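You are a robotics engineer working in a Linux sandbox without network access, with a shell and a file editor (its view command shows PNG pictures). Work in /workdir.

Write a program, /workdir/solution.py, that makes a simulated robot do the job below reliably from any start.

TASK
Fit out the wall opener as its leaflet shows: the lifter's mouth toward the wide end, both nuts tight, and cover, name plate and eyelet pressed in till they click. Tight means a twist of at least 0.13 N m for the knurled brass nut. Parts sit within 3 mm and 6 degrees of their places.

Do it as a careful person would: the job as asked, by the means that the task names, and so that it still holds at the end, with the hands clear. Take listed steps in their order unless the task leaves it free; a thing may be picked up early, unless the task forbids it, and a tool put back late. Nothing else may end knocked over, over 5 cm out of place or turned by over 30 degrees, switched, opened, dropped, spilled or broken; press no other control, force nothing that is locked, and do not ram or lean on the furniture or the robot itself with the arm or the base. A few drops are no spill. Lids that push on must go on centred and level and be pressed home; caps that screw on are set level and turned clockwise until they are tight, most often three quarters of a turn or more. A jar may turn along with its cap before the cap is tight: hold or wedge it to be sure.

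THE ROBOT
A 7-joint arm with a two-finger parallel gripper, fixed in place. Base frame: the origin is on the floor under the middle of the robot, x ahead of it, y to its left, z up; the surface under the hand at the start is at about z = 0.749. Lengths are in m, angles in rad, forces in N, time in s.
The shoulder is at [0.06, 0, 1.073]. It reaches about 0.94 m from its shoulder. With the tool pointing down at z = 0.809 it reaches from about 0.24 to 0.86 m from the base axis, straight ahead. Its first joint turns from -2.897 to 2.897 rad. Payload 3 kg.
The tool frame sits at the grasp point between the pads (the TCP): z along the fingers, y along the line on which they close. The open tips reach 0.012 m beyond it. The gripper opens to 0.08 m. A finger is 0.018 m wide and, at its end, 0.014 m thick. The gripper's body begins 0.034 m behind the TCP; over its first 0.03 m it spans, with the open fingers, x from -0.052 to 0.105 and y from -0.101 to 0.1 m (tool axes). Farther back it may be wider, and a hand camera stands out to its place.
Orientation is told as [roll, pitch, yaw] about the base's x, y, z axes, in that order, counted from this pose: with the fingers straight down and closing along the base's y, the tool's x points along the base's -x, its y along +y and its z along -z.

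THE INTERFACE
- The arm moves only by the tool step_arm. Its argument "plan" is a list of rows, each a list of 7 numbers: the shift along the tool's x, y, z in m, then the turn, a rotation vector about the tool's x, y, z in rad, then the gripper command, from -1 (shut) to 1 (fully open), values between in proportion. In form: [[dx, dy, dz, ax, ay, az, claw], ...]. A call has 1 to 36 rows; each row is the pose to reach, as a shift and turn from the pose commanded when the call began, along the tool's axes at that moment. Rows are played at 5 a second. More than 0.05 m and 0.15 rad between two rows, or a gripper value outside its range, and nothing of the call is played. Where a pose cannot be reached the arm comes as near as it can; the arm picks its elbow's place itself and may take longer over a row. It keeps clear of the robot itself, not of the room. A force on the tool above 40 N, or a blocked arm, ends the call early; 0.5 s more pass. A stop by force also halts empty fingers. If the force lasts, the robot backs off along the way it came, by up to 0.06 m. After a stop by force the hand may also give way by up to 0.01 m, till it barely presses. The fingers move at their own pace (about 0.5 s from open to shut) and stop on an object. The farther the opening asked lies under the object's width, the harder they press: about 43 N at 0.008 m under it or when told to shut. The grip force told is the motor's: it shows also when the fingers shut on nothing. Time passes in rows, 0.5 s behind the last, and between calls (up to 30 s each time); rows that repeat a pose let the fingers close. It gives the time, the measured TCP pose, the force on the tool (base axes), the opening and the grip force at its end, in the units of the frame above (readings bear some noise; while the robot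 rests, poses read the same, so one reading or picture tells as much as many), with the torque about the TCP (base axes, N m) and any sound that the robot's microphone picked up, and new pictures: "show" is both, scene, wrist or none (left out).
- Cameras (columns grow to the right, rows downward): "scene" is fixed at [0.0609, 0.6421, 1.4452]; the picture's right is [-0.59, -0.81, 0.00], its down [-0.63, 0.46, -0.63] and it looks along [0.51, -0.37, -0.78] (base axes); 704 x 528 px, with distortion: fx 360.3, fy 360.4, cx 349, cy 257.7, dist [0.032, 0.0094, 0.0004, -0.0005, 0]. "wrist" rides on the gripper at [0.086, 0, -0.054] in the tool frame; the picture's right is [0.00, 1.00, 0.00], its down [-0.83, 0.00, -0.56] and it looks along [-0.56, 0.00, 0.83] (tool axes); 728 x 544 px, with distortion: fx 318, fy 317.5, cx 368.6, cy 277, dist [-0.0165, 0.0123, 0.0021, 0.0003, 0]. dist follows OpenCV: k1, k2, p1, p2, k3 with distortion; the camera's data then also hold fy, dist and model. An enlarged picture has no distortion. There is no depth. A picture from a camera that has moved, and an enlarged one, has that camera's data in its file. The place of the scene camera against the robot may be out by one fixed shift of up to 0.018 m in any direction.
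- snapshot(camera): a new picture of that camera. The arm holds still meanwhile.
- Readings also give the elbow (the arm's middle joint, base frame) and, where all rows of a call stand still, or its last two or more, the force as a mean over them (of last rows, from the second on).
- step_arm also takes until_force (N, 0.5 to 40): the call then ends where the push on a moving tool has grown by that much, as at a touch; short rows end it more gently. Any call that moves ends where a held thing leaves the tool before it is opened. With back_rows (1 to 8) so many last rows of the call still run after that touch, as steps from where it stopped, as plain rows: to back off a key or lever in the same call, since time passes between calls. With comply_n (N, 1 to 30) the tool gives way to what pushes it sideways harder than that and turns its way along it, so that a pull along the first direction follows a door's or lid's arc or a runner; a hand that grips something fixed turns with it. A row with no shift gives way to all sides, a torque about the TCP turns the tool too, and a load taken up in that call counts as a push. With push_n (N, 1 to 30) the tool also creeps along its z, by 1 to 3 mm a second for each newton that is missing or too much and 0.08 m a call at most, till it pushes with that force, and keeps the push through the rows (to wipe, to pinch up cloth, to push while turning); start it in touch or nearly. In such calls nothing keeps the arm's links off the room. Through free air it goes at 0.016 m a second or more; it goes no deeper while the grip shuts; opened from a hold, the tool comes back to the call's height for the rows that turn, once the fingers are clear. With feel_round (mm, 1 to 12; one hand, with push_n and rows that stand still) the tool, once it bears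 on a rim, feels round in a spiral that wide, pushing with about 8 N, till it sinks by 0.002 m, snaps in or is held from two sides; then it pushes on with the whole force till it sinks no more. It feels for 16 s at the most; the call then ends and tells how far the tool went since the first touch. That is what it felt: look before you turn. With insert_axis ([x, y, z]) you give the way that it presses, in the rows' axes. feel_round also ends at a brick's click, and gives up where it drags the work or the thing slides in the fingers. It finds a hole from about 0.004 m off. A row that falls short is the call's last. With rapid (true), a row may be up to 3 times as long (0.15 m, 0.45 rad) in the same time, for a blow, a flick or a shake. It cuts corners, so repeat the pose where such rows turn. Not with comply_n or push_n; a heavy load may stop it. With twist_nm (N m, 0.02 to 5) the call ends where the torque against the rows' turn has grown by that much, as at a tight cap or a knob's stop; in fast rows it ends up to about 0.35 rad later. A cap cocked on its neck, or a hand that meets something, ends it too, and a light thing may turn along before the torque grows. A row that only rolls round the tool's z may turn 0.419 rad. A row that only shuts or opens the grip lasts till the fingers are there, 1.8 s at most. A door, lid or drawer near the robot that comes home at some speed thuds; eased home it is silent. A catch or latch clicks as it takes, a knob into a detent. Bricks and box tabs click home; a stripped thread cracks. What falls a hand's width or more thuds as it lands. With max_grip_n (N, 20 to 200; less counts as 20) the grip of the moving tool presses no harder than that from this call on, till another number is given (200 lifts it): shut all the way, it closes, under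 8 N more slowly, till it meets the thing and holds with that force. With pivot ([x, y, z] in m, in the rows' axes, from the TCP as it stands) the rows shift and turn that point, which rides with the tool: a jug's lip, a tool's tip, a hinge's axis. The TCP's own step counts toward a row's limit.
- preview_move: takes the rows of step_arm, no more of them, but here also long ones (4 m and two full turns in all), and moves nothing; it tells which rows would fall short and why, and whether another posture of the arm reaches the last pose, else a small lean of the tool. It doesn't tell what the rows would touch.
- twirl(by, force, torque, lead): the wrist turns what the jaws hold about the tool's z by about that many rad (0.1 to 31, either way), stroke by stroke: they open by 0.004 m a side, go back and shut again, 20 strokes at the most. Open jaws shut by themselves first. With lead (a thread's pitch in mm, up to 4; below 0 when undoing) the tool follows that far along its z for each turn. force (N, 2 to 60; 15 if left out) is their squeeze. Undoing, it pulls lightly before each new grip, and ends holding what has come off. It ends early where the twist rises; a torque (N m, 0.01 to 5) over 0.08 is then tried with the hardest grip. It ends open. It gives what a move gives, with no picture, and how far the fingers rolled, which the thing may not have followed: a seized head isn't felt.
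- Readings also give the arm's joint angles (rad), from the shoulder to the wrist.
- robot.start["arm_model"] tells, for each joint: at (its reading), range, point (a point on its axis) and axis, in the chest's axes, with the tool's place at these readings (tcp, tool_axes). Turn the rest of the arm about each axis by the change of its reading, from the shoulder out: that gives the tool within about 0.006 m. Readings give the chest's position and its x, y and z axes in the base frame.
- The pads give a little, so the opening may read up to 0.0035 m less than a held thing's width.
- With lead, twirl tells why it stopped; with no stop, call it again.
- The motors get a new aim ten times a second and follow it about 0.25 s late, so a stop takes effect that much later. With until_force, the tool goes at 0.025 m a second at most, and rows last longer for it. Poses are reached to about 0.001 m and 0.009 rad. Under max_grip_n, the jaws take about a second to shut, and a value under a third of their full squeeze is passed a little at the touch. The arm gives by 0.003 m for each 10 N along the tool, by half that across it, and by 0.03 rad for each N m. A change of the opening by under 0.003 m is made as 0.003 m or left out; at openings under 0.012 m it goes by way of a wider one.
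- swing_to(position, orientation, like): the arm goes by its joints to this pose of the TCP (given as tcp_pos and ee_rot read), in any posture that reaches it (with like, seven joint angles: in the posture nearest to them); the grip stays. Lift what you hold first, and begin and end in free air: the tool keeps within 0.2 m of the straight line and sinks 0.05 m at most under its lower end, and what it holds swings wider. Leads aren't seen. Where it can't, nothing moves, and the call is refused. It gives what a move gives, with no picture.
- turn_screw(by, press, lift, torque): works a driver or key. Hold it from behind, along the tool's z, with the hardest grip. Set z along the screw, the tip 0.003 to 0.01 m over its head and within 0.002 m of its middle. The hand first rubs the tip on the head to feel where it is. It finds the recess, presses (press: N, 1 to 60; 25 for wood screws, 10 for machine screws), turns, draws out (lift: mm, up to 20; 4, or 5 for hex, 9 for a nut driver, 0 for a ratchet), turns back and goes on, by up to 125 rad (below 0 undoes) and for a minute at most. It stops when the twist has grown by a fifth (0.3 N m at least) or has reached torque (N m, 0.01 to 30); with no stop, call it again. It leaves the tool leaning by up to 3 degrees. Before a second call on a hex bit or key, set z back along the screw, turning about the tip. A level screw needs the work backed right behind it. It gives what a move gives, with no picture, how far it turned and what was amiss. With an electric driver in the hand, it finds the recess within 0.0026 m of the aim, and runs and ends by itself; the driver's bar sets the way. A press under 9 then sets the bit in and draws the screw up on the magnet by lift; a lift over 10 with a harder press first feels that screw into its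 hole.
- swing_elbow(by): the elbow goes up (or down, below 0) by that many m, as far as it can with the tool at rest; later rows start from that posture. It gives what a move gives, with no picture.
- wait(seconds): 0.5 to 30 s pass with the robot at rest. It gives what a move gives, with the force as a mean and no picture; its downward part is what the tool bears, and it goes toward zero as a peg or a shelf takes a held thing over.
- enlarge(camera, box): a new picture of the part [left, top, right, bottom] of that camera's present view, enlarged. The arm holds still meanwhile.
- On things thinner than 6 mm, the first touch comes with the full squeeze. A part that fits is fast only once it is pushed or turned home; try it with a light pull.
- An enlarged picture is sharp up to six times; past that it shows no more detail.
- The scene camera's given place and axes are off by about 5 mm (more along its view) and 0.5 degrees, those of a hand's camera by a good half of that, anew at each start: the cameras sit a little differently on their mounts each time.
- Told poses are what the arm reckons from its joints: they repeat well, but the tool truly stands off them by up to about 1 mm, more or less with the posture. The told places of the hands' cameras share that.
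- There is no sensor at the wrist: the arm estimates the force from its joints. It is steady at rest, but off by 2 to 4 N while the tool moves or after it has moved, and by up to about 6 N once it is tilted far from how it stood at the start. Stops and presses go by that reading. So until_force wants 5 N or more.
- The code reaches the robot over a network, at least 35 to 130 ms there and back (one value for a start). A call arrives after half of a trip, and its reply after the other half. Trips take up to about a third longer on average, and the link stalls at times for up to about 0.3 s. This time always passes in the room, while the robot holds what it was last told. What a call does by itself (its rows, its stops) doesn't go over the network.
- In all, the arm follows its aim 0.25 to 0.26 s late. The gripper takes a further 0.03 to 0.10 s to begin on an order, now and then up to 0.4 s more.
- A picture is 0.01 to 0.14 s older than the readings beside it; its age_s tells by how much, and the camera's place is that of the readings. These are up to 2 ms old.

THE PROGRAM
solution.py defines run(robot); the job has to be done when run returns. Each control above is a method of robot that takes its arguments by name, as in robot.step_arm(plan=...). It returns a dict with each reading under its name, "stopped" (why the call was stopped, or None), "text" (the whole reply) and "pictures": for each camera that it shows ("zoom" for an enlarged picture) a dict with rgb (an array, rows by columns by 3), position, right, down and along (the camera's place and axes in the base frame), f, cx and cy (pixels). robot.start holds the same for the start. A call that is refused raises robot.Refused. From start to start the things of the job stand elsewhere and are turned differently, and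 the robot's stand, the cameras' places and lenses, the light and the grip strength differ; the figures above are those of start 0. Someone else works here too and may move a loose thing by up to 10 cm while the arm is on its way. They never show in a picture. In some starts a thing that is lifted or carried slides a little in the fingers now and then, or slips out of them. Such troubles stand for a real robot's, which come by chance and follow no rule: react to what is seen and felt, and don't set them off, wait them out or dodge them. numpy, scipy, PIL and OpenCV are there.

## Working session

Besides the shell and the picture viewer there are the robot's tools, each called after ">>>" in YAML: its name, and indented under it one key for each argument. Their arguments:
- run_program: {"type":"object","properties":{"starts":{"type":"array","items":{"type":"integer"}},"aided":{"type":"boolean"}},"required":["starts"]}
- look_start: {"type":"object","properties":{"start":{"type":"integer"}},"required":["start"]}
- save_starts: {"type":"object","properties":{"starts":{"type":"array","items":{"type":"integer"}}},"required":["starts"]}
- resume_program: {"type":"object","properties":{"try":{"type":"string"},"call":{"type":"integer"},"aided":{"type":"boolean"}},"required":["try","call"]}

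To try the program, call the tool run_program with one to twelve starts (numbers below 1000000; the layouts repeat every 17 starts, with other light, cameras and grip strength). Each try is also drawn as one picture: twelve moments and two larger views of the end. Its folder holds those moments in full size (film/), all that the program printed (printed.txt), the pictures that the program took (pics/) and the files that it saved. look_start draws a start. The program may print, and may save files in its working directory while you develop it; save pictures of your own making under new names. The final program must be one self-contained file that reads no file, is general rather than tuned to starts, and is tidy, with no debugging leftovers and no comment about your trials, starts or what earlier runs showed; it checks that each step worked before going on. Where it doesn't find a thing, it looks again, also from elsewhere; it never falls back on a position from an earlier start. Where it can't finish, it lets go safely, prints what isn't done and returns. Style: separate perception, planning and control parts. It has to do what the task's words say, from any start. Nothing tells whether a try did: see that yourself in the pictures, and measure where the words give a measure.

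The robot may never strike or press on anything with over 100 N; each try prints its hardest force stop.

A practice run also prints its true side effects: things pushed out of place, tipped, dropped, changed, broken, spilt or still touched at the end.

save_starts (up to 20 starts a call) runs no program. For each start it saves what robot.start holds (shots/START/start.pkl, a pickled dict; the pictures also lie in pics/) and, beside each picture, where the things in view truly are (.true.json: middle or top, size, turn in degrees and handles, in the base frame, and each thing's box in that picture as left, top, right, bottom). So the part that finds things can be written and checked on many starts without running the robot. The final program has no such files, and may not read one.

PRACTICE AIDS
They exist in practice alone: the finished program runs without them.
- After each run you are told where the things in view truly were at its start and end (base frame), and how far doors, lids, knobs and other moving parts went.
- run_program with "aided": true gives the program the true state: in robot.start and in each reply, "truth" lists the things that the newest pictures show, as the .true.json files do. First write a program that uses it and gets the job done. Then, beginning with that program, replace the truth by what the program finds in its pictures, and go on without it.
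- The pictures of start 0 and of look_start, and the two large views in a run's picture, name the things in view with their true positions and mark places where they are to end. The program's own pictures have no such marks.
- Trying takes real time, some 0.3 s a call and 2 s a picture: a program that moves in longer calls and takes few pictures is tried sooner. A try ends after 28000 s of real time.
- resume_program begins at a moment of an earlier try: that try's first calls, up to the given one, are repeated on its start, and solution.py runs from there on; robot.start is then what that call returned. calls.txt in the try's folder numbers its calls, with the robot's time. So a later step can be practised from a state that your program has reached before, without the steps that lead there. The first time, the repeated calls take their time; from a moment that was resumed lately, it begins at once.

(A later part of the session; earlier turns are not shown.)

```bash
cd /workdir && cat src/a_*.py src/b_*.py src/c_*.py
```

```text
import functools
import itertools
from dataclasses import dataclass, replace

import cv2
import numpy as np
from scipy.spatial import ConvexHull, cKDTree
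from scipy.spatial.transform import Rotation

MM = 1e-3
DEG = np.pi / 180


# ======================================================================================
# Geometry: poses are 4 x 4 matrices
# ======================================================================================

def pose_of(position=(0, 0, 0), yaw=0.0, pitch=0.0, roll=0.0):
    pose = np.eye(4)
    pose[:3, :3] = Rotation.from_euler("xyz", [roll, pitch, yaw]).as_matrix()
    pose[:3, 3] = position
    return pose


def twist_pose(twist):
    """The pose given by a shift and a rotation vector."""
    pose = np.eye(4)
    pose[:3, :3] = Rotation.from_rotvec(twist[3:6]).as_matrix()
    pose[:3, 3] = twist[:3]
    return pose


def twist_of(pose):
    return np.r_[pose[:3, 3], Rotation.from_matrix(pose[:3, :3]).as_rotvec()]


def inverse(pose):
    result = np.eye(4)
    result[:3, :3] = pose[:3, :3].T
    result[:3, 3] = -pose[:3, :3].T @ pose[:3, 3]
    return result


def apply(pose, points):
    return np.asarray(points) @ pose[:3, :3].T + pose[:3, 3]


def shifted(pose, shift):
    result = pose.copy()
    result[:3, 3] += shift
    return result


def raised(pose, height):
    return shifted(pose, (0, 0, height))


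def yaw_of(pose):
    return np.arctan2(-pose[0, 1], pose[1, 1])


def tilt_of(pose):
    return np.arccos(np.clip(pose[2, 2], -1, 1))


def wrap(angle):
    return (angle + np.pi) % (2 * np.pi) - np.pi


def unit(vectors):
    return vectors / (np.linalg.norm(vectors, axis=-1, keepdims=True) + 1e-12)


def flat_distance(a, b):
    return np.linalg.norm(a[:2, 3] - b[:2, 3])


def circle(radius, x=0.0, sides=36):
    angles = np.arange(sides) * 2 * np.pi / sides
    return np.c_[x + radius * np.cos(angles), radius * np.sin(angles)]


def at_height(outline, z):
    return np.c_[outline, np.full(len(outline), z)]


def mirrored(half):
    """The anticlockwise outline whose half at y > 0 is given, from +x to -x."""
    half = np.array(half, float)
    return np.vstack([half, half[::-1] * [1, -1]])


def along_segment(a, b, spacing):
    count = max(1, round(np.linalg.norm(b - a) / spacing))
    return a + ((np.arange(count) + 0.5) / count)[:, None] * (b - a)


class Solid:
    """A convex body, from its corners in mm: face planes and points along its edges."""

    def __init__(self, *corners, crease=30 * DEG, spacing=1.5 * MM):
        hull = ConvexHull(np.vstack(corners) * MM)
        self.corners = hull.points[hull.vertices]
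        self.planes = np.unique(hull.equations.round(7), axis=0)
        rows = []
        for face, (simplex, neighbours) in enumerate(zip(hull.simplices, hull.neighbors)):
            for k, other in enumerate(neighbours):
                n1, n2 = hull.equations[face, :3], hull.equations[other, :3]
                if other > face and n1 @ n2 < 0.9999:
                    a, b = hull.points[np.delete(simplex, k)]
                    rows += [np.r_[p, unit(b - a), n1, n2] for p in along_segment(a, b, spacing)]
        self.points, self.tangents, self.normals1, self.normals2 = np.hsplit(np.array(rows), 4)
        self.sharp = (self.normals1 * self.normals2).sum(1) < np.cos(crease)

    def edges(self, eye):
        """Rows of point, tangent and polarity for the silhouette and the creases facing the eye."""
        front1 = ((eye - self.points) * self.normals1).sum(1) > 0
        front2 = ((eye - self.points) * self.normals2).sum(1) > 0
        seen = (front1 != front2) | (front1 & self.sharp)
        return np.c_[self.points[seen], self.tangents[seen], np.zeros(seen.sum())]

    def hides(self, points, eye, margin):
        """Which of the points lie behind or in this body, grown by the margin."""
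        outside = points @ self.planes[:, :3].T + self.planes[:, 3] - margin
        rate = (eye - points) @ self.planes[:, :3].T
        crossing = -outside / np.where(np.abs(rate) < 1e-12, 1e-12, rate)
        enter = np.where(rate < 0, crossing, 0).max(1)
        leave = np.where(rate >= 0, crossing, 1).min(1)
        return np.maximum(enter, 0) < leave


def line(corners, polarity, spacing=1.5):
    """Edge rows of a line through corners in mm; polarity 1 means darker on its left."""
    corners = np.array(corners, float)
    return np.array([np.r_[point * MM, unit(b - a), polarity] for a, b in zip(corners, corners[1:])
                     for point in along_segment(a, b, spacing)])


def rim(outline, z, polarity, spacing=1.5):
    """Edge rows of a level, anticlockwise outline; polarity 1 means darker inside."""
    return line(at_height(np.vstack([outline, outline[:1]]), z), polarity, spacing)


class Shape:
    """What a thing looks like: convex bodies and the rims on its upper faces."""

    def __init__(self, solids, rims=()):
        self.solids = solids
        self.rims = np.vstack([np.empty((0, 7)), *rims])

    def edges(self, eye):
        rows = [self.rims[self.rims[:, 2] < eye[2]]] + [solid.edges(eye) for solid in self.solids]
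        rows = np.vstack(rows)
        return rows[~self.hides(rows[:, :3], eye, -0.1 * MM)]

    def hides(self, points, eye, margin):
        hidden = np.zeros(len(points), bool)
        for solid in self.solids:
            hidden |= solid.hides(points, eye, margin)
        return hidden


def turned(*profile, x=0.0, **options):
    """A round body from (radius, height) pairs in mm."""
    return Solid(*[at_height(circle(radius, x), z) for radius, z in profile], **options)


def prism(outline, bottom, top, **options):
    return Solid(at_height(outline, bottom), at_height(outline, top), **options)


def block(xs, ys, zs):
    return Solid(np.array(list(itertools.product(xs, ys, zs)), float))


# ======================================================================================
# Models of the kit and the hand (mm). A part's origin is the middle of its underside.
# The plaque's origin lies in its top face, with x toward the wide end.
# ======================================================================================

def inset(outline, width):
    edges = unit(np.roll(outline, -1, 0) - outline)
    after = np.c_[-edges[:, 1], edges[:, 0]]
    before = np.roll(after, 1, 0)
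    return outline + width * (after + before) / (1 + (after * before).sum(1))[:, None]


def across_y(profile, half_width):
    """Corners of an (x, z) profile drawn out to both sides along y."""
    profile = np.array(profile, float)
    return np.vstack([np.insert(profile, 1, y, axis=1) for y in (-half_width, half_width)])


SILHOUETTE_ONLY = np.pi

PLAQUE_OUTLINE = mirrored([
    (140.3, 0.5), (140, 13), (139, 27), (137.4, 36), (134.8, 46), (131.6, 53.2), (126.8, 58.9),
    (120.4, 63.7), (114, 66.6), (105, 69.3), (98, 70.7), (84, 72.2), (75, 72.3), (65, 71.6),
    (53.6, 70), (36.8, 66.4), (21.4, 61.8), (8.8, 57.4), (-17.8, 46.6), (-36.4, 38), (-42, 34.6),
    (-47.8, 29.2), (-55.4, 27.4), (-70, 26), (-84, 24.5), (-93, 23.8), (-101.2, 24.1),
    (-108.6, 28.2), (-115.2, 32.8), (-120.8, 35), (-129.4, 34.8), (-136, 29.4), (-138.8, 23.1),
    (-140, 14), (-140.3, 0.5)]) - [0.3, 0]
PLAQUE_HEIGHT = 28.8 * MM
JIG_OUTLINE, JIG_HEIGHT = mirrored([(161, 91), (-161, 91)]), 18 * MM
POCKET_X, SLOT_X, HOLE_X, STUD_XS, STUD_TOP = 52, 108, -117.1, (0, -72), 14
SLOT_OUTLINE = mirrored([(13.4, 30.4), (-3.8, 30.4), (-13.4, 20.8)]) + [SLOT_X, 0]
PLAQUE = Shape([turned((3, 0), (3, STUD_TOP), x=x, crease=SILHOUETTE_ONLY) for x in STUD_XS],
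               [rim(PLAQUE_OUTLINE, -0.5, -1, 4), rim(SLOT_OUTLINE, -0.7, 1),
                rim(circle(20.45, POCKET_X, 72), -0.7, 1), rim(circle(7.35, HOLE_X), -0.5, 1)])

PLATE_OUTLINE = mirrored([(13, 30), (-3.7, 30), (-13, 20.7)])
LIFTER_CORNERS = np.vstack([circle(12.1, 36, 24), circle(12.1, -36, 24),
                            mirrored([(13.5, 21.2), (-13.5, 21.2)])])
LIFTER_OUTLINE = LIFTER_CORNERS[ConvexHull(LIFTER_CORNERS).vertices]
HOOD = [(13, 3), (13, 23.4), (1.9, 23.4), (-7.4, 19), (-12.9, 11.1), (-12.9, 3)]
HOOD_SIDE = [(12.3, 3), (12.3, 22.7), (1.9, 22.7), (-6.9, 18.5), (-12.2, 11.1), (-12.2, 3)]


@dataclass(eq=False)
class Kind:
    """A kind of part. Its colour is the mean and spread of `tints` against the bench."""
    name: str
    shape: Shape
    colour: tuple
    is_round: bool = True

    def __post_init__(self):
        self.corners = np.vstack([solid.corners for solid in self.shape.solids])
        self.radius = np.linalg.norm(self.corners[:, :2], axis=1).max()
        self.height = self.corners[:, 2].max()
        outline = ConvexHull(self.corners[:, :2])
        self.area, self.inner_radius = outline.volume, -outline.equations[:, 2].max()


BRASS = ((0, 0.33, -0.6), (0.9, 0.18, 0.28))
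MAGNET = Kind("magnet", Shape([turned((11.4, 0), (12.5, 1.1), (12.5, 8.9), (11.4, 10))]),
              ((0.25, 0.15, 0.13), (0.7, 0.08, 0.12)))
COVER = Kind("cover", Shape([turned((19, 0), (19.9, 1), (19.9, 14), (19.3, 15.4), (18, 16),
                                    crease=SILHOUETTE_ONLY)]),
             ((-0.55, 0.37, 0.02), (0.35, 0.1, 0.08)))
PLATE = Kind("name plate",
             Shape([Solid(at_height(inset(PLATE_OUTLINE, 0.7), 0), at_height(PLATE_OUTLINE, 0.7),
                          at_height(PLATE_OUTLINE, 13.3), at_height(inset(PLATE_OUTLINE, 0.7), 14))]),
             ((-0.4, -0.17, -0.05), (0.3, 0.1, 0.09)), is_round=False)
EYELET = Kind("eyelet", Shape([turned((7, 0), (7, 8)), turned((12, 8), (12, 16))],
                              [rim(circle(4.4, 0, 24), 16, 1)]), BRASS)
LIFTER = Kind("lifter",
              Shape([prism(LIFTER_OUTLINE, 0, 4.8, crease=SILHOUETTE_ONLY),
                     Solid(across_y(HOOD, 19.3), across_y(HOOD_SIDE, 20), crease=SILHOUETTE_ONLY)],
                    [rim(circle(3.6, x, 16), 4.8, 0) for x in (-36, 36)]),
              ((-0.85, 0.19, 0.11), (0.4, 0.08, 0.09)), is_round=False)
NUT = Kind("nut", Shape([turned((9.5, 0), (10.3, 3), (10.3, 15.2), (7, 16.3), (3, 17))]), BRASS)
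KINDS = (MAGNET, COVER, PLATE, EYELET, LIFTER, NUT)
NUT_PITCH = 1 * MM


@dataclass(frozen=True)
class Seat:
    """A part's place on the plaque: the height of its underside as it enters, and at home."""
    name: str
    kind: Kind
    x: float
    mouth: float
    home: float

    def pose(self, plaque, height):
        return plaque @ pose_of((self.x, 0, height))


LEAFLET = [Seat(name, kind, x * MM, mouth * MM, home * MM) for name, kind, x, mouth, home in (
    ("magnet", MAGNET, POCKET_X, -5, -15),
    ("cover", COVER, POCKET_X, 0, -5),
    ("name plate", PLATE, SLOT_X, 0, -5),
    ("eyelet", EYELET, HOLE_X, 0, -8),
    ("lifter", LIFTER, np.mean(STUD_XS), STUD_TOP, 0),
    ("first nut", NUT, STUD_XS[0], STUD_TOP, 5.7),
    ("second nut", NUT, STUD_XS[1], STUD_TOP, 5.7))]

FULL_OPENING = 80 * MM


def finger_shape(gap):
    """The fingers at an opening, in the hand's frame."""
    solids = []
    for side in (-1, 1):
        inner = side * gap / MM / 2
        solids.append(block((-10, 10), (inner - side, inner + side * 15), (-12.5, 9)))
        solids.append(Solid(np.array([(x, inner + side * y, z) for x in (-12, 12)
                                      for y, z in ((7, 6), (15, 6), (7, 45), (30, 34), (30, 45))], float)))
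    return Shape(solids)


# The edges of the fully open fingers that the hand camera sees, in the hand's frame.
FINGER_MARKS = Shape([], [
    line(np.array(corners) * [1, side, 1], -side * polarity, 0.7) for side in (-1, 1)
    for corners, polarity in (([(-9, 41, -9.2), (-9, 48.3, -9.2)], 1),
                              ([(-9, 49.15, -8), (-9, 49.15, 4.5)], 1),
                              ([(-9, 54, -8), (-9, 54, 4.5)], 0),
                              ([(-7, 48.5, 5.5), (7, 48.5, 5.5)], 1),
                              ([(9, 47.5, 5.5), (9, 41, 5.5)], 1))])

# ======================================================================================
# Perception: pictures and model fitting
# ======================================================================================

def told_pose(picture):
    """The camera's pose as the robot tells it, with z along its view."""
    pose = np.eye(4)
    axes = np.c_[picture["right"], picture["down"], picture["along"]]
    pose[:3, :3], pose[:3, 3] = Rotation.from_matrix(axes).as_matrix(), picture["position"]
    return pose


class View:
    """A picture with its camera's pose, and the (shape, pose) pairs known to stand in the way."""

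    def __init__(self, picture, pose, blockers=()):
        self.rgb = np.ascontiguousarray(picture["rgb"])
        self.focal = np.array([picture["f"], picture.get("fy", picture["f"])])
        self.centre = np.array([picture["cx"], picture["cy"]])
        self.distortion = picture.get("dist")
        self.pose = pose
        self.blockers = list(blockers)
        self.smooth = cv2.GaussianBlur(self.rgb.astype(np.float32), (0, 0), 0.8)
        self.field = functools.cache(lambda sigma: edge_field(self.rgb, sigma))

    def pixels(self, local):
        """Pixels of points given in the camera's frame."""
        xy = local[..., :2] / np.maximum(local[..., 2:], 1e-3)
        if self.distortion is not None:
            k1, k2, p1, p2, k3 = self.distortion
            x, y = np.clip(xy[..., 0], -2.5, 2.5), np.clip(xy[..., 1], -2.5, 2.5)
            r = x * x + y * y
            gain = 1 + r * (k1 + r * (k2 + r * k3))
            xy = np.stack([x * gain + 2 * p1 * x * y + p2 * (r + 2 * x * x),
                           y * gain + 2 * p2 * x * y + p1 * (r + 2 * y * y)], -1)
        return self.centre + self.focal * xy

    def project(self, points):
        return self.pixels(apply(inverse(self.pose), points))

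    def inside(self, pixels, border=2):
        size = np.array(self.rgb.shape[1::-1])
        return ((pixels >= border) & (pixels < size - 1 - border)).all(-1)

    def blocked(self, points):
        eye = self.pose[:3, 3]
        hidden = np.zeros(len(points), bool)
        for shape, pose in self.blockers:
            back = inverse(pose)
            hidden |= shape.hides(apply(back, points), apply(back, eye), 0.6 * MM)
        return hidden

    def edges(self, shape, local):
        """The visible edge rows of a shape whose pose in the camera's frame is `local`,
        with their pixels, their normals in the picture and the size of a pixel there."""
        rows = shape.edges(inverse(local)[:3, 3])
        points = apply(local, rows[:, :3])
        pixels = self.pixels(points)
        ahead = self.pixels(apply(local, rows[:, :3] + 0.1 * MM * rows[:, 3:6])) - pixels
        keep = self.inside(pixels) & ~self.blocked(apply(self.pose, points))
        keep &= np.linalg.norm(ahead, axis=1) > 0.025 * MM * self.focal[0] / points[:, 2]
        normals = unit(np.c_[-ahead[:, 1], ahead[:, 0]])
        return rows[keep], pixels[keep], normals[keep], points[keep, 2] / self.focal[0]


def sample(image, pixels):
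    grid = np.asarray(pixels, np.float32)
    return cv2.remap(image, grid[..., 0], grid[..., 1], cv2.INTER_LINEAR,
                     borderMode=cv2.BORDER_REPLICATE)


def edge_field(image, sigma, knee=0.035):
    """Per pixel, the doubled direction of the colour edge there, with a length from 0 to 1."""
    levels = cv2.GaussianBlur(np.log(image.astype(np.float32) + 20), (0, 0), sigma)
    gx = cv2.Sobel(levels, cv2.CV_32F, 1, 0, scale=sigma / 8)
    gy = cv2.Sobel(levels, cv2.CV_32F, 0, 1, scale=sigma / 8)
    xx, yy, xy = (gx * gx).mean(2), (gy * gy).mean(2), (gx * gy).mean(2)
    return np.dstack([xx - yy, 2 * xy]) / (xx + yy + knee ** 2)[..., None]


def doubled(normals):
    return np.c_[normals[:, 0] ** 2 - normals[:, 1] ** 2, 2 * normals[:, 0] * normals[:, 1]]


def find_edges(view, pixels, normals, polarity, reach):
    """The offset in pixels of the best edge along each normal, and whether there is one."""
    offsets = np.arange(-reach - 1, reach + 2)
    lines = pixels[:, None] + normals[:, None] * offsets[:, None]
    across = np.c_[normals[:, 1], -normals[:, 0]][:, None]
    profile = np.mean([sample(view.smooth, lines + k * across) for k in range(-2, 3)], 0)
    slope = (profile[:, 2:] - profile[:, :-2]) / 2
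    strength = np.linalg.norm(slope, axis=2) * (polarity[:, None] * slope.sum(2) >= 0)
    peak = (strength[:, 1:-1] >= strength[:, :-2]) & (strength[:, 1:-1] > strength[:, 2:])
    merit = strength[:, 1:-1] * peak * np.exp(-(offsets[2:-2] / reach) ** 2)
    best = merit.argmax(1) + 1
    before, top, after = (strength[np.arange(len(best)), best + k] for k in (-1, 0, 1))
    fraction = np.clip(0.5 * (before - after) / np.minimum(before - 2 * top + after, -1e-6), -1, 1)
    return best - reach + fraction, (merit.max(1) > 0) & (top > 1.5 + 0.01 * profile.mean((1, 2)))


def fit_edges(views, shape, local_pose, spread, reaches):
    """Fit parameters so that the shape's edges lie on those of the pictures.

    local_pose(parameters, view) is the shape's pose in that camera's frame; the parameters
    are expected within `spread` of zero. Returns them and the share of edges that agree."""
    spread = np.asarray(spread, float)
    free = np.diag(spread)[spread > 0]
    scaled, support = np.zeros(len(free)), 0.0
    for reach in reaches:
        matches, expected = [], 0
        for view in views:
            rows, pixels, normals, size = view.edges(shape, local_pose(scaled @ free, view))
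            if len(rows):
                span = max(2, round(reach / np.median(size)))
                offset, found = find_edges(view, pixels, normals, rows[:, 6], span)
                target = (pixels * normals).sum(1) + offset
                matches.append((view, rows[found, :3], normals[found], target[found], size[found]))
                expected += len(rows)
        if sum(len(match[1]) for match in matches) < 8:
            return scaled @ free, 0.0

        def misses(values):
            return np.concatenate([
                ((view.pixels(apply(local_pose(values @ free, view), points)) * normals).sum(1)
                 - target) * size for view, points, normals, target, size in matches])

        noise = np.hypot(0.08 * MM, 0.25 * np.concatenate([match[4] for match in matches]))
        miss = misses(scaled)
        slopes = np.array([(misses(scaled + 0.01 * step) - miss) / 0.01
                           for step in np.eye(len(free))]).T
        change = np.zeros(len(free))
        for width in np.array([1, 0.6, 0.4, 0.3, 0.25, 0.25]) * reach:
            weight = 0.25 / noise ** 2 / (1 + ((miss + slopes @ change) / width) ** 2) ** 2
            weighted = slopes.T * weight
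            change = -np.linalg.solve(weighted @ slopes + np.eye(len(free)),
                                      weighted @ miss + scaled)
        scaled = scaled + change
        support = (np.abs(miss + slopes @ change) < 2.5 * noise).sum() / expected
    return scaled @ free, support


FINE_REACHES = np.array([1.2, 0.8, 0.5, 0.4, 0.35]) * MM


def fit_pose(views, shape, pose, spread, reaches=FINE_REACHES):
    """Refine a pose; `spread` tells how freely it may shift and turn along its own axes."""
    twist, support = fit_edges(views, shape, lambda t, v: inverse(v.pose) @ pose @ twist_pose(t),
                               spread, reaches)
    return pose @ twist_pose(twist), support


def search_pose(view, shape, poses, shifts, grain):
    """Of all the poses, each moved by all the shifts, the one whose edges match best."""
    back = inverse(view.pose)
    depth = apply(back, poses[0][:3, 3])[2]
    field = view.field(round(max(0.8, 0.5 * grain * view.focal[0] / depth), 1))
    moves = np.float32(shifts @ back[:3, :3].T)
    best = (-1.0, poses[0])
    for pose in poses:
        rows, pixels, normals, _ = view.edges(shape, back @ pose)
        if len(rows) < 8:
            continue
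        some = slice(None, None, max(1, len(rows) // 120))
        points = np.float32(apply(back @ pose, rows[some, :3]))
        depths = points[:, 2] + moves[:, 2:]
        maps = [np.float32(pixels[some, k] - view.focal[k] * points[:, k] / points[:, 2])
                + np.float32(view.focal[k]) * (points[:, k] + moves[:, k, None]) / depths for k in (0, 1)]
        found = cv2.remap(field, *maps, cv2.INTER_LINEAR, borderMode=cv2.BORDER_CONSTANT)
        scores = found.reshape(len(moves), -1) @ np.float32(doubled(normals[some]).ravel()) / len(points)
        if scores.max() > best[0]:
            best = (scores.max(), shifted(pose, shifts[scores.argmax()]))
    return best[1], best[0]


def shift_grid(axes, spans, grain):
    """All shifts along the given axes, up to their spans, in steps of the grain."""
    steps = [np.arange(-round(span / grain), round(span / grain) + 1) * grain for span in spans]
    return np.array(list(itertools.product(*steps))) @ np.array(axes, float)
```

```bash
cd /workdir && cat src/d_*.py src/e_*.py src/f_*.py src/g_*.py src/h_*.py
```

```text
def top_view(view, plane, extent, grain):
    """The picture laid out on a plane: rows run along the plane's y, columns along its x."""
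    xs, ys = np.arange(extent[0], extent[1], grain), np.arange(extent[2], extent[3], grain)
    points = apply(plane, np.dstack([*np.meshgrid(xs, ys), np.zeros((len(ys), len(xs)))]))
    pixels = view.project(points)
    return sample(view.rgb, pixels), view.inside(pixels), points


def scan(view, outline, plane, extent, grain, yaws):
    """The pose at which a level outline, given as edge rows, matches best on a plane."""
    image, seen, points = top_view(view, plane, extent, grain)
    field = edge_field(image, 1.0) * cv2.erode(seen.astype(np.uint8), np.ones((5, 5)))[..., None]
    half = int(np.linalg.norm(outline[:, :2], axis=1).max() / grain) + 2
    matches = []
    for yaw in yaws:
        turn = pose_of(yaw=yaw)[:2, :2]
        cells = np.round(outline[:, :2] @ turn.T / grain).astype(int) + half
        kernel = np.zeros((2 * half + 1, 2 * half + 1, 2), np.float32)
        np.add.at(kernel, (cells[:, 1], cells[:, 0]), -doubled(outline[:, 3:5] @ turn.T) / len(outline))
        score = sum(cv2.filter2D(field[..., k], -1, kernel[..., k], borderType=cv2.BORDER_CONSTANT)
                    for k in (0, 1))
        matches.append((score.max(), pose_of(points.reshape(-1, 3)[score.argmax()], yaw_of(plane) + yaw)))
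    return max(matches, key=lambda match: match[0])[1]


def standing_points(views, table, grain=1.2 * MM, span=0.4):
    """Points of things that stand on the table, from overhead pictures taken side by side."""
    eye = views[0].pose[:3, 3]
    plane, height = pose_of((*eye[:2], table)), eye[2] - table
    layers = []
    for view in views:
        image, seen, points = top_view(view, plane, (-span, span, -span, span), grain)
        blocked = view.blocked(points[::8, ::8].reshape(-1, 3)).reshape(seen[::8, ::8].shape)
        blocked = cv2.dilate(blocked.astype(np.uint8), np.ones((3, 3)))
        seen &= cv2.resize(blocked, seen.shape[::-1], interpolation=cv2.INTER_NEAREST) == 0
        levels = np.log(image.astype(np.float32) + 20)
        detail = cv2.GaussianBlur(levels, (0, 0), 0.8) - cv2.GaussianBlur(levels, (0, 0), 4)
        layers.append(np.dstack([detail, seen.astype(np.float32)]))
    baselines = [(view.pose[:2, 3] - eye[:2]) / grain for view in views[1:]]
    step = 1 / np.linalg.norm(baselines[0])
    parallaxes = np.arange(-0.8, 1.5, step)
    costs = []
    for parallax in parallaxes:
        cost = 0
        for layer, baseline in zip(layers[1:], baselines):
            other = cv2.warpAffine(layer, np.c_[np.eye(2), baseline * parallax], seen.shape[::-1])
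            cost = cost + np.where(other[..., 3] > 0.99,
                                   cv2.transform(cv2.absdiff(other, layers[0]), np.array([[1., 1, 1, 0]])), 1)
        costs.append(cv2.blur(cost, (7, 7)))
    costs = np.array(costs)
    best = np.clip(costs.argmin(0), 1, len(costs) - 2)
    before, least, after = (np.take_along_axis(costs, best[None] + k, 0)[0] for k in (-1, 0, 1))
    rival = np.where(np.abs(np.arange(len(costs))[:, None, None] - best) > 3, costs, np.inf).min(0)
    contrast = np.abs(layers[0][..., :3]).sum(2)
    sure = (least < 0.6 * rival) & (least < 1.2 * cv2.blur(contrast, (7, 7))) & (contrast > 0.1)
    sure &= (layers[0][..., 3] > 0) & (least <= np.minimum(before, after))
    fraction = 0.5 * (before - after) / np.maximum(np.maximum(before, after) - least, 1e-6)
    parallax = (parallaxes[best] + step * fraction)[sure]
    found = points[sure] + (eye - points[sure]) * (parallax / (1 + parallax))[:, None]
    found = found[found[:, 2] > table + 12 * MM]
    neighbours = cKDTree(found).query_ball_point(found, 8 * MM, return_length=True)
    return found[neighbours >= 20]


# ======================================================================================
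# Perception: finding the parts
# ======================================================================================

LIKELY = 0.36


@dataclass(eq=False)
class Sighting:
    kind: Kind
    pose: np.ndarray
    score: float


def tints(rgb, bench):
    """Lightness, redness and blueness against the bench's colour, all as log ratios."""
    ratio = np.log(rgb.astype(np.float32) + 8) - np.log(bench + 8).astype(np.float32)
    return ratio - ratio[..., 1:2] * np.float32([1, 0, 1])


def likeness(kind, rgb, bench):
    """How much each colour is that of a kind of part, from 0 to 1."""
    mean, spread = np.float32(kind.colour)[:, [1, 0, 2]]
    return 1 / (1 + (((tints(rgb, bench) - mean) / spread) ** 2).sum(-1) ** 2 / 9)


def bench_colour(view, plaque):
    """The colour of the bench top, from a band around the jig."""
    band = np.vstack([rim(JIG_OUTLINE + np.sign(JIG_OUTLINE) * width, -PLAQUE_HEIGHT / MM, 0, 5)[:, :3]
                      for width in (12, 20, 28)])
    points = apply(plaque, band)
    pixels = view.project(points)
    seen = view.inside(pixels) & ~view.blocked(points)
    return np.median(sample(view.smooth, pixels[seen][None])[0], 0) if seen.sum() > 40 else None


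def ground_height(plaque, point):
    """The height of what a part at this point stands on: the plaque, its jig or the bench."""
    x, y, _ = apply(inverse(plaque), point) / MM
    for outline, height in ((PLAQUE_OUTLINE, PLAQUE_HEIGHT), (JIG_OUTLINE, JIG_HEIGHT)):
        if cv2.pointPolygonTest(np.float32(outline), (x, y), False) > 0:
            return plaque[2, 3] - PLAQUE_HEIGHT + height
    return plaque[2, 3] - PLAQUE_HEIGHT


def colour_spots(kind, image, bench, grain, count):
    """Cells of a top view at the middle of patches with the colour and the size of a part."""
    inner = kind.radius / grain + 0.5
    outer = inner + 6 * MM / grain
    steps = np.arange(-int(outer), int(outer) + 1)
    distance = np.hypot(*np.meshgrid(steps, steps))
    disc, ring = distance <= inner, (distance > inner + 2) & (distance <= outer)
    kernel = (disc - ring * disc.sum() / ring.sum()) * grain ** 2 / kind.area
    response = cv2.filter2D(likeness(kind, image, bench), -1, np.float32(kernel))
    spots = []
    while len(spots) < count and response.max() > 0.2:
        row, column = np.unravel_index(response.argmax(), response.shape)
        spots.append((row, column))
        cv2.circle(response, (int(column), int(row)), int(inner), 0.0, -1)
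    return spots


def colour_share(view, kind, pose, bench):
    """How much of a part's outline in the picture is filled with the part's colour."""
    outline = cv2.convexHull(np.int32(view.project(apply(pose, kind.corners)).round()))
    mask = cv2.fillConvexPoly(np.zeros(view.rgb.shape[:2], np.uint8), outline, 1) > 0
    return likeness(kind, view.smooth[mask], bench).mean() if mask.any() else 0.0


def match_part(view, kind, place, span, grain, bench):
    """The best pose of a part that stands within the span of a place."""
    yaws = [0.0] if kind.is_round else np.linspace(0, 2 * np.pi, 72, endpoint=False)
    poses = [pose_of(place, yaw) for yaw in yaws]
    pose, agreement = search_pose(view, kind.shape, poses, shift_grid(np.eye(3)[:2], [span] * 2, grain), grain)
    spread = [3 * MM, 3 * MM, 0, 0, 0, 0 if kind.is_round else 0.1]
    fits = [fit_pose([view], kind.shape, pose @ pose_of(yaw=yaw), spread, np.r_[2 * grain, grain, FINE_REACHES])
            for yaw in ([0.0] if kind.is_round else [0.0, np.pi])]
    pose, support = max(fits, key=lambda fit: fit[1])
    coloured = min(1.0, colour_share(view, kind, pose, bench) / 0.55)
    return Sighting(kind, pose, np.sqrt(max(agreement, 0) * support) * coloured)


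def overlap(a, b):
    return flat_distance(a.pose, b.pose) < 0.75 * (a.kind.inner_radius + b.kind.inner_radius)


def in_full_view(view, sighting):
    corners = apply(sighting.pose, sighting.kind.corners)
    return view.inside(view.project(corners), 30).all() and not view.blocked(corners).any()


def find_parts(view, plaque, kinds, bench, grain=1.5 * MM):
    """Sightings of these kinds of parts around the plaque, the best first."""
    plane = raised(plaque, 10 * MM - PLAQUE_HEIGHT)
    image, seen, points = top_view(view, plane, (-0.38, 0.3, -0.4, 0.16), grain)
    image[~seen] = bench
    eye, sightings = view.pose[:3, 3], []
    for kind in kinds:
        for cell in colour_spots(kind, image, bench, grain, 5):
            spot = points[cell]
            if view.blocked(spot[None])[0]:
                continue
            ground = ground_height(plaque, spot)
            place = spot + (eye - spot) * (ground + 0.6 * kind.height - spot[2]) / (eye[2] - spot[2])
            sightings.append(match_part(view, kind, (*place[:2], ground), 0.4 * kind.radius, grain, bench))
    kept = []
    for sighting in sorted(sightings, key=lambda sighting: -sighting.score):
        if sighting.score > LIKELY and not any(overlap(sighting, other) for other in kept):
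            kept.append(sighting)
    return kept


def find_held(view, kind, hand, expected):
    """The pose of a part between the fingers, where it may have slid from the expected pose."""
    level = pose_of(hand[:3, 3], yaw_of(hand))

    def fit(pose, spread, reaches):
        def moved(twist):
            return level @ twist_pose(twist) @ inverse(level) @ pose

        twist, support = fit_edges([view], kind.shape, lambda t, v: inverse(v.pose) @ moved(t), spread, reaches)
        return moved(twist), support

    spin = 0 if kind.is_round else 0.01
    firm = fit(expected, [2 * MM, 1 * MM, 0.2 * MM, 0, 0, spin], np.r_[3 * MM, 2 * MM, FINE_REACHES])
    tilted = [level @ pose_of(pitch=pitch) @ inverse(level) @ expected for pitch in np.arange(-24, 25, 6) * DEG]
    guess, _ = search_pose(view, kind.shape, tilted, shift_grid(level[:3, [0, 2]].T, [9 * MM] * 2, 0.7 * MM), 0.7 * MM)
    slid = fit(guess, [2 * MM, 1 * MM, 2 * MM, 0, 0.1, spin], np.r_[1.5 * MM, FINE_REACHES])
    for name, (pose, support) in (('firm', firm), ('slid', slid)):  #DEV
        log('held', name, (twist_of(inverse(level) @ pose @ inverse(expected) @ level) * 1e3).round(1), round(support, 2))  #DEV
    return slid if slid[1] > firm[1] + 0.08 else firm


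class Eyes:
    """Takes pictures with the hand camera, whose place on the hand it checks against the fingers."""

    def __init__(self, robot, arm):
        self.robot, self.arm = robot, arm
        self.lens = robot.start["pictures"]["wrist"]
        self.told_mount = self.mount = inverse(arm.pose) @ told_pose(self.lens)
        self.mount_support = 0.0

    def view(self, picture, blockers):
        hand = self.arm.pose
        view = View(picture, hand @ self.mount, [(finger_shape(self.arm.gap), hand), *blockers])
        view.hand = hand
        return view

    def snapshot(self, blockers=()):
        return self.view(self.robot.snapshot(camera="wrist")["pictures"]["wrist"], blockers)

    def enlarged(self, points):
        """An enlarged picture that takes in these points."""
        whole = View(self.lens, self.arm.pose @ self.mount)
        size = np.array(whole.rgb.shape[1::-1])
        pixels = np.clip(whole.project(points), 0, size)
        half = size / 2 * np.clip((np.ptp(pixels, axis=0) / size).max(), 1 / 6, 1)
        middle = np.clip((pixels.min(0) + pixels.max(0)) / 2, half, size - half)
        box = np.r_[middle - half, middle + half].round().astype(int).tolist()
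        return self.robot.enlarge(camera="wrist", box=box)["pictures"]["zoom"]

    def zoom(self, centre, radius, blockers=()):
        around = radius * np.vstack([np.eye(3), -np.eye(3)]) @ (self.arm.pose @ self.mount)[:3, :3].T
        return self.view(self.enlarged(centre + around[[0, 1, 3, 4]]), blockers)

    def calibrate(self):
        """Find the camera's place on the hand from a picture of the open fingers."""
        marks = FINGER_MARKS.rims[:, :3]
        picture = self.enlarged(apply(self.arm.pose, np.vstack([marks * 1.25, marks * 0.8])))
        view = View(picture, self.told_mount)
        shifts = shift_grid(np.eye(3), [7 * MM] * 3, 0.7 * MM)
        fingers, _ = search_pose(view, FINGER_MARKS, [np.eye(4)], shifts, 0.7 * MM)
        fingers, support = fit_pose([view], FINGER_MARKS, fingers, [2 * MM] * 3 + [0] * 3)
        log('mount', (fingers[:3, 3] * 1e3).round(1), round(support, 2))  #DEV
        if support > max(self.mount_support, 0.4):
            self.mount, self.mount_support = inverse(fingers) @ self.told_mount, support


class Bench:
    """What is known of the workplace: the plaque, the parts and whatever else stands about."""

    SURE = 0.55

    def __init__(self, scene):
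        """Begin with the plaque's rough pose, from the scene camera's picture."""
        view = View(scene, told_pose(scene))
        self.plaque = scan(view, PLAQUE.rims, pose_of((0, 0, 0.77)), (-0.1, 1.0, -0.95, 0.95), 3 * MM,
                           np.arange(0, 360, 4) * DEG)
        self.colour = None
        self.standing = np.empty((0, 3))
        self.loose = []
        self.seated = []

    def table(self):
        return self.plaque[2, 3] - PLAQUE_HEIGHT

    def fitted(self):
        """The (shape, pose) pairs of the parts that are on the plaque."""
        return [(seat.kind.shape, seat.pose(self.plaque, seat.home)) for seat in self.seated]

    def measure_plaque(self, views):
        """Find the plaque's pose from overhead views; tells whether it was found."""
        middle = min(views, key=lambda view: flat_distance(view.pose, self.plaque))
        poses = [self.plaque @ pose_of(yaw=yaw) for yaw in np.arange(-6, 7) * DEG]
        pose, _ = search_pose(middle, PLAQUE, poses, shift_grid(np.eye(3)[:2], [0.04] * 2, 2 * MM), 2 * MM)
        pose, support = fit_pose(views, PLAQUE, pose, [5 * MM] * 3 + [0, 0, 0.03],
                                 np.array([6, 4, 3, 2, 1.5, 1.2, 1]) * MM)
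        log('plaque', pose[:3, 3].round(4), round(yaw_of(pose) / DEG, 2), round(support, 2))  #DEV
        if support > 0.3:
            self.plaque = pose
        return support > 0.3

    def follow_plaque(self, view):
        """Measure the plaque again from close by, as it has some play in its jig."""
        pose, support = fit_pose([view], PLAQUE, self.plaque, [1.5 * MM, 1.5 * MM, 0.3 * MM, 0, 0, 0.005],
                                 np.r_[3 * MM, 2 * MM, FINE_REACHES])
        log('follow', (twist_of(inverse(self.plaque) @ pose) * 1e3).round(2), round(support, 2))  #DEV
        if support > 0.3:
            self.plaque = pose
        return support > 0.3

    def note_parts(self, view):
        """Bring the loose parts up to date with an overhead view; returns those seen in it."""
        colour = bench_colour(view, self.plaque)
        self.colour = self.colour if colour is None else colour
        kinds = dict.fromkeys(seat.kind for seat in LEAFLET if seat not in self.seated)
        seen = [sighting for sighting in find_parts(view, self.plaque, kinds, self.colour)
                if all(flat_distance(sighting.pose, pose) > 12 * MM for _, pose in self.fitted())]
        log('seen', [(s.kind.name, s.pose[:3, 3].round(3).tolist(), round(float(s.score), 2)) for s in seen])  #DEV
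        self.loose = seen + [old for old in self.loose if not in_full_view(view, old)
                             and not any(overlap(old, new) for new in seen)]
        return seen

    def confirm(self, view, sighting, span):
        """The part as a close view shows it near an earlier sighting, or None if it is not there."""
        rivals = [kind for kind in KINDS if kind.colour == sighting.kind.colour]
        found = [match_part(view, kind, sighting.pose[:3, 3], span, 0.8 * MM, self.colour) for kind in rivals]
        log('confirm', [(s.kind.name, s.pose[:3, 3].round(4).tolist(), round(yaw_of(s.pose) / DEG, 1), round(float(s.score), 2)) for s in found])  #DEV
        best = max(found, key=lambda other: other.score)
        self.loose = [other for other in self.loose if other is not sighting]
        if best.score < self.SURE * 0.8:
            return None
        self.loose = [best] + [other for other in self.loose if not overlap(other, best)]
        return best if best.kind is sighting.kind else None

    def note_standing(self, points, sightings):
        """Keep the points that belong neither to the jig and its plaque nor to a part."""
        local = apply(inverse(self.plaque), points)
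        known = (np.abs(local[:, :2]) < (np.abs(JIG_OUTLINE).max(0) + 12) * MM).all(1)
        for sighting in sightings:
            known |= np.linalg.norm(points[:, :2] - sighting.pose[:2, 3], axis=1) < sighting.kind.radius + 10 * MM
        self.standing = points[~known | (points[:, 2] > self.table() + 60 * MM)]

    def terrain(self, without=None):
        """The height map, leaving out the part that is to be moved."""
        things = [(shape, pose, 1 * MM) for shape, pose in self.fitted()]
        things += [(other.kind.shape, other.pose, 2 * MM) for other in self.loose
                   if other is not without and other.pose[2, 3] < self.table() + 5 * MM]
        return Terrain(self.plaque, self.standing, things)
```

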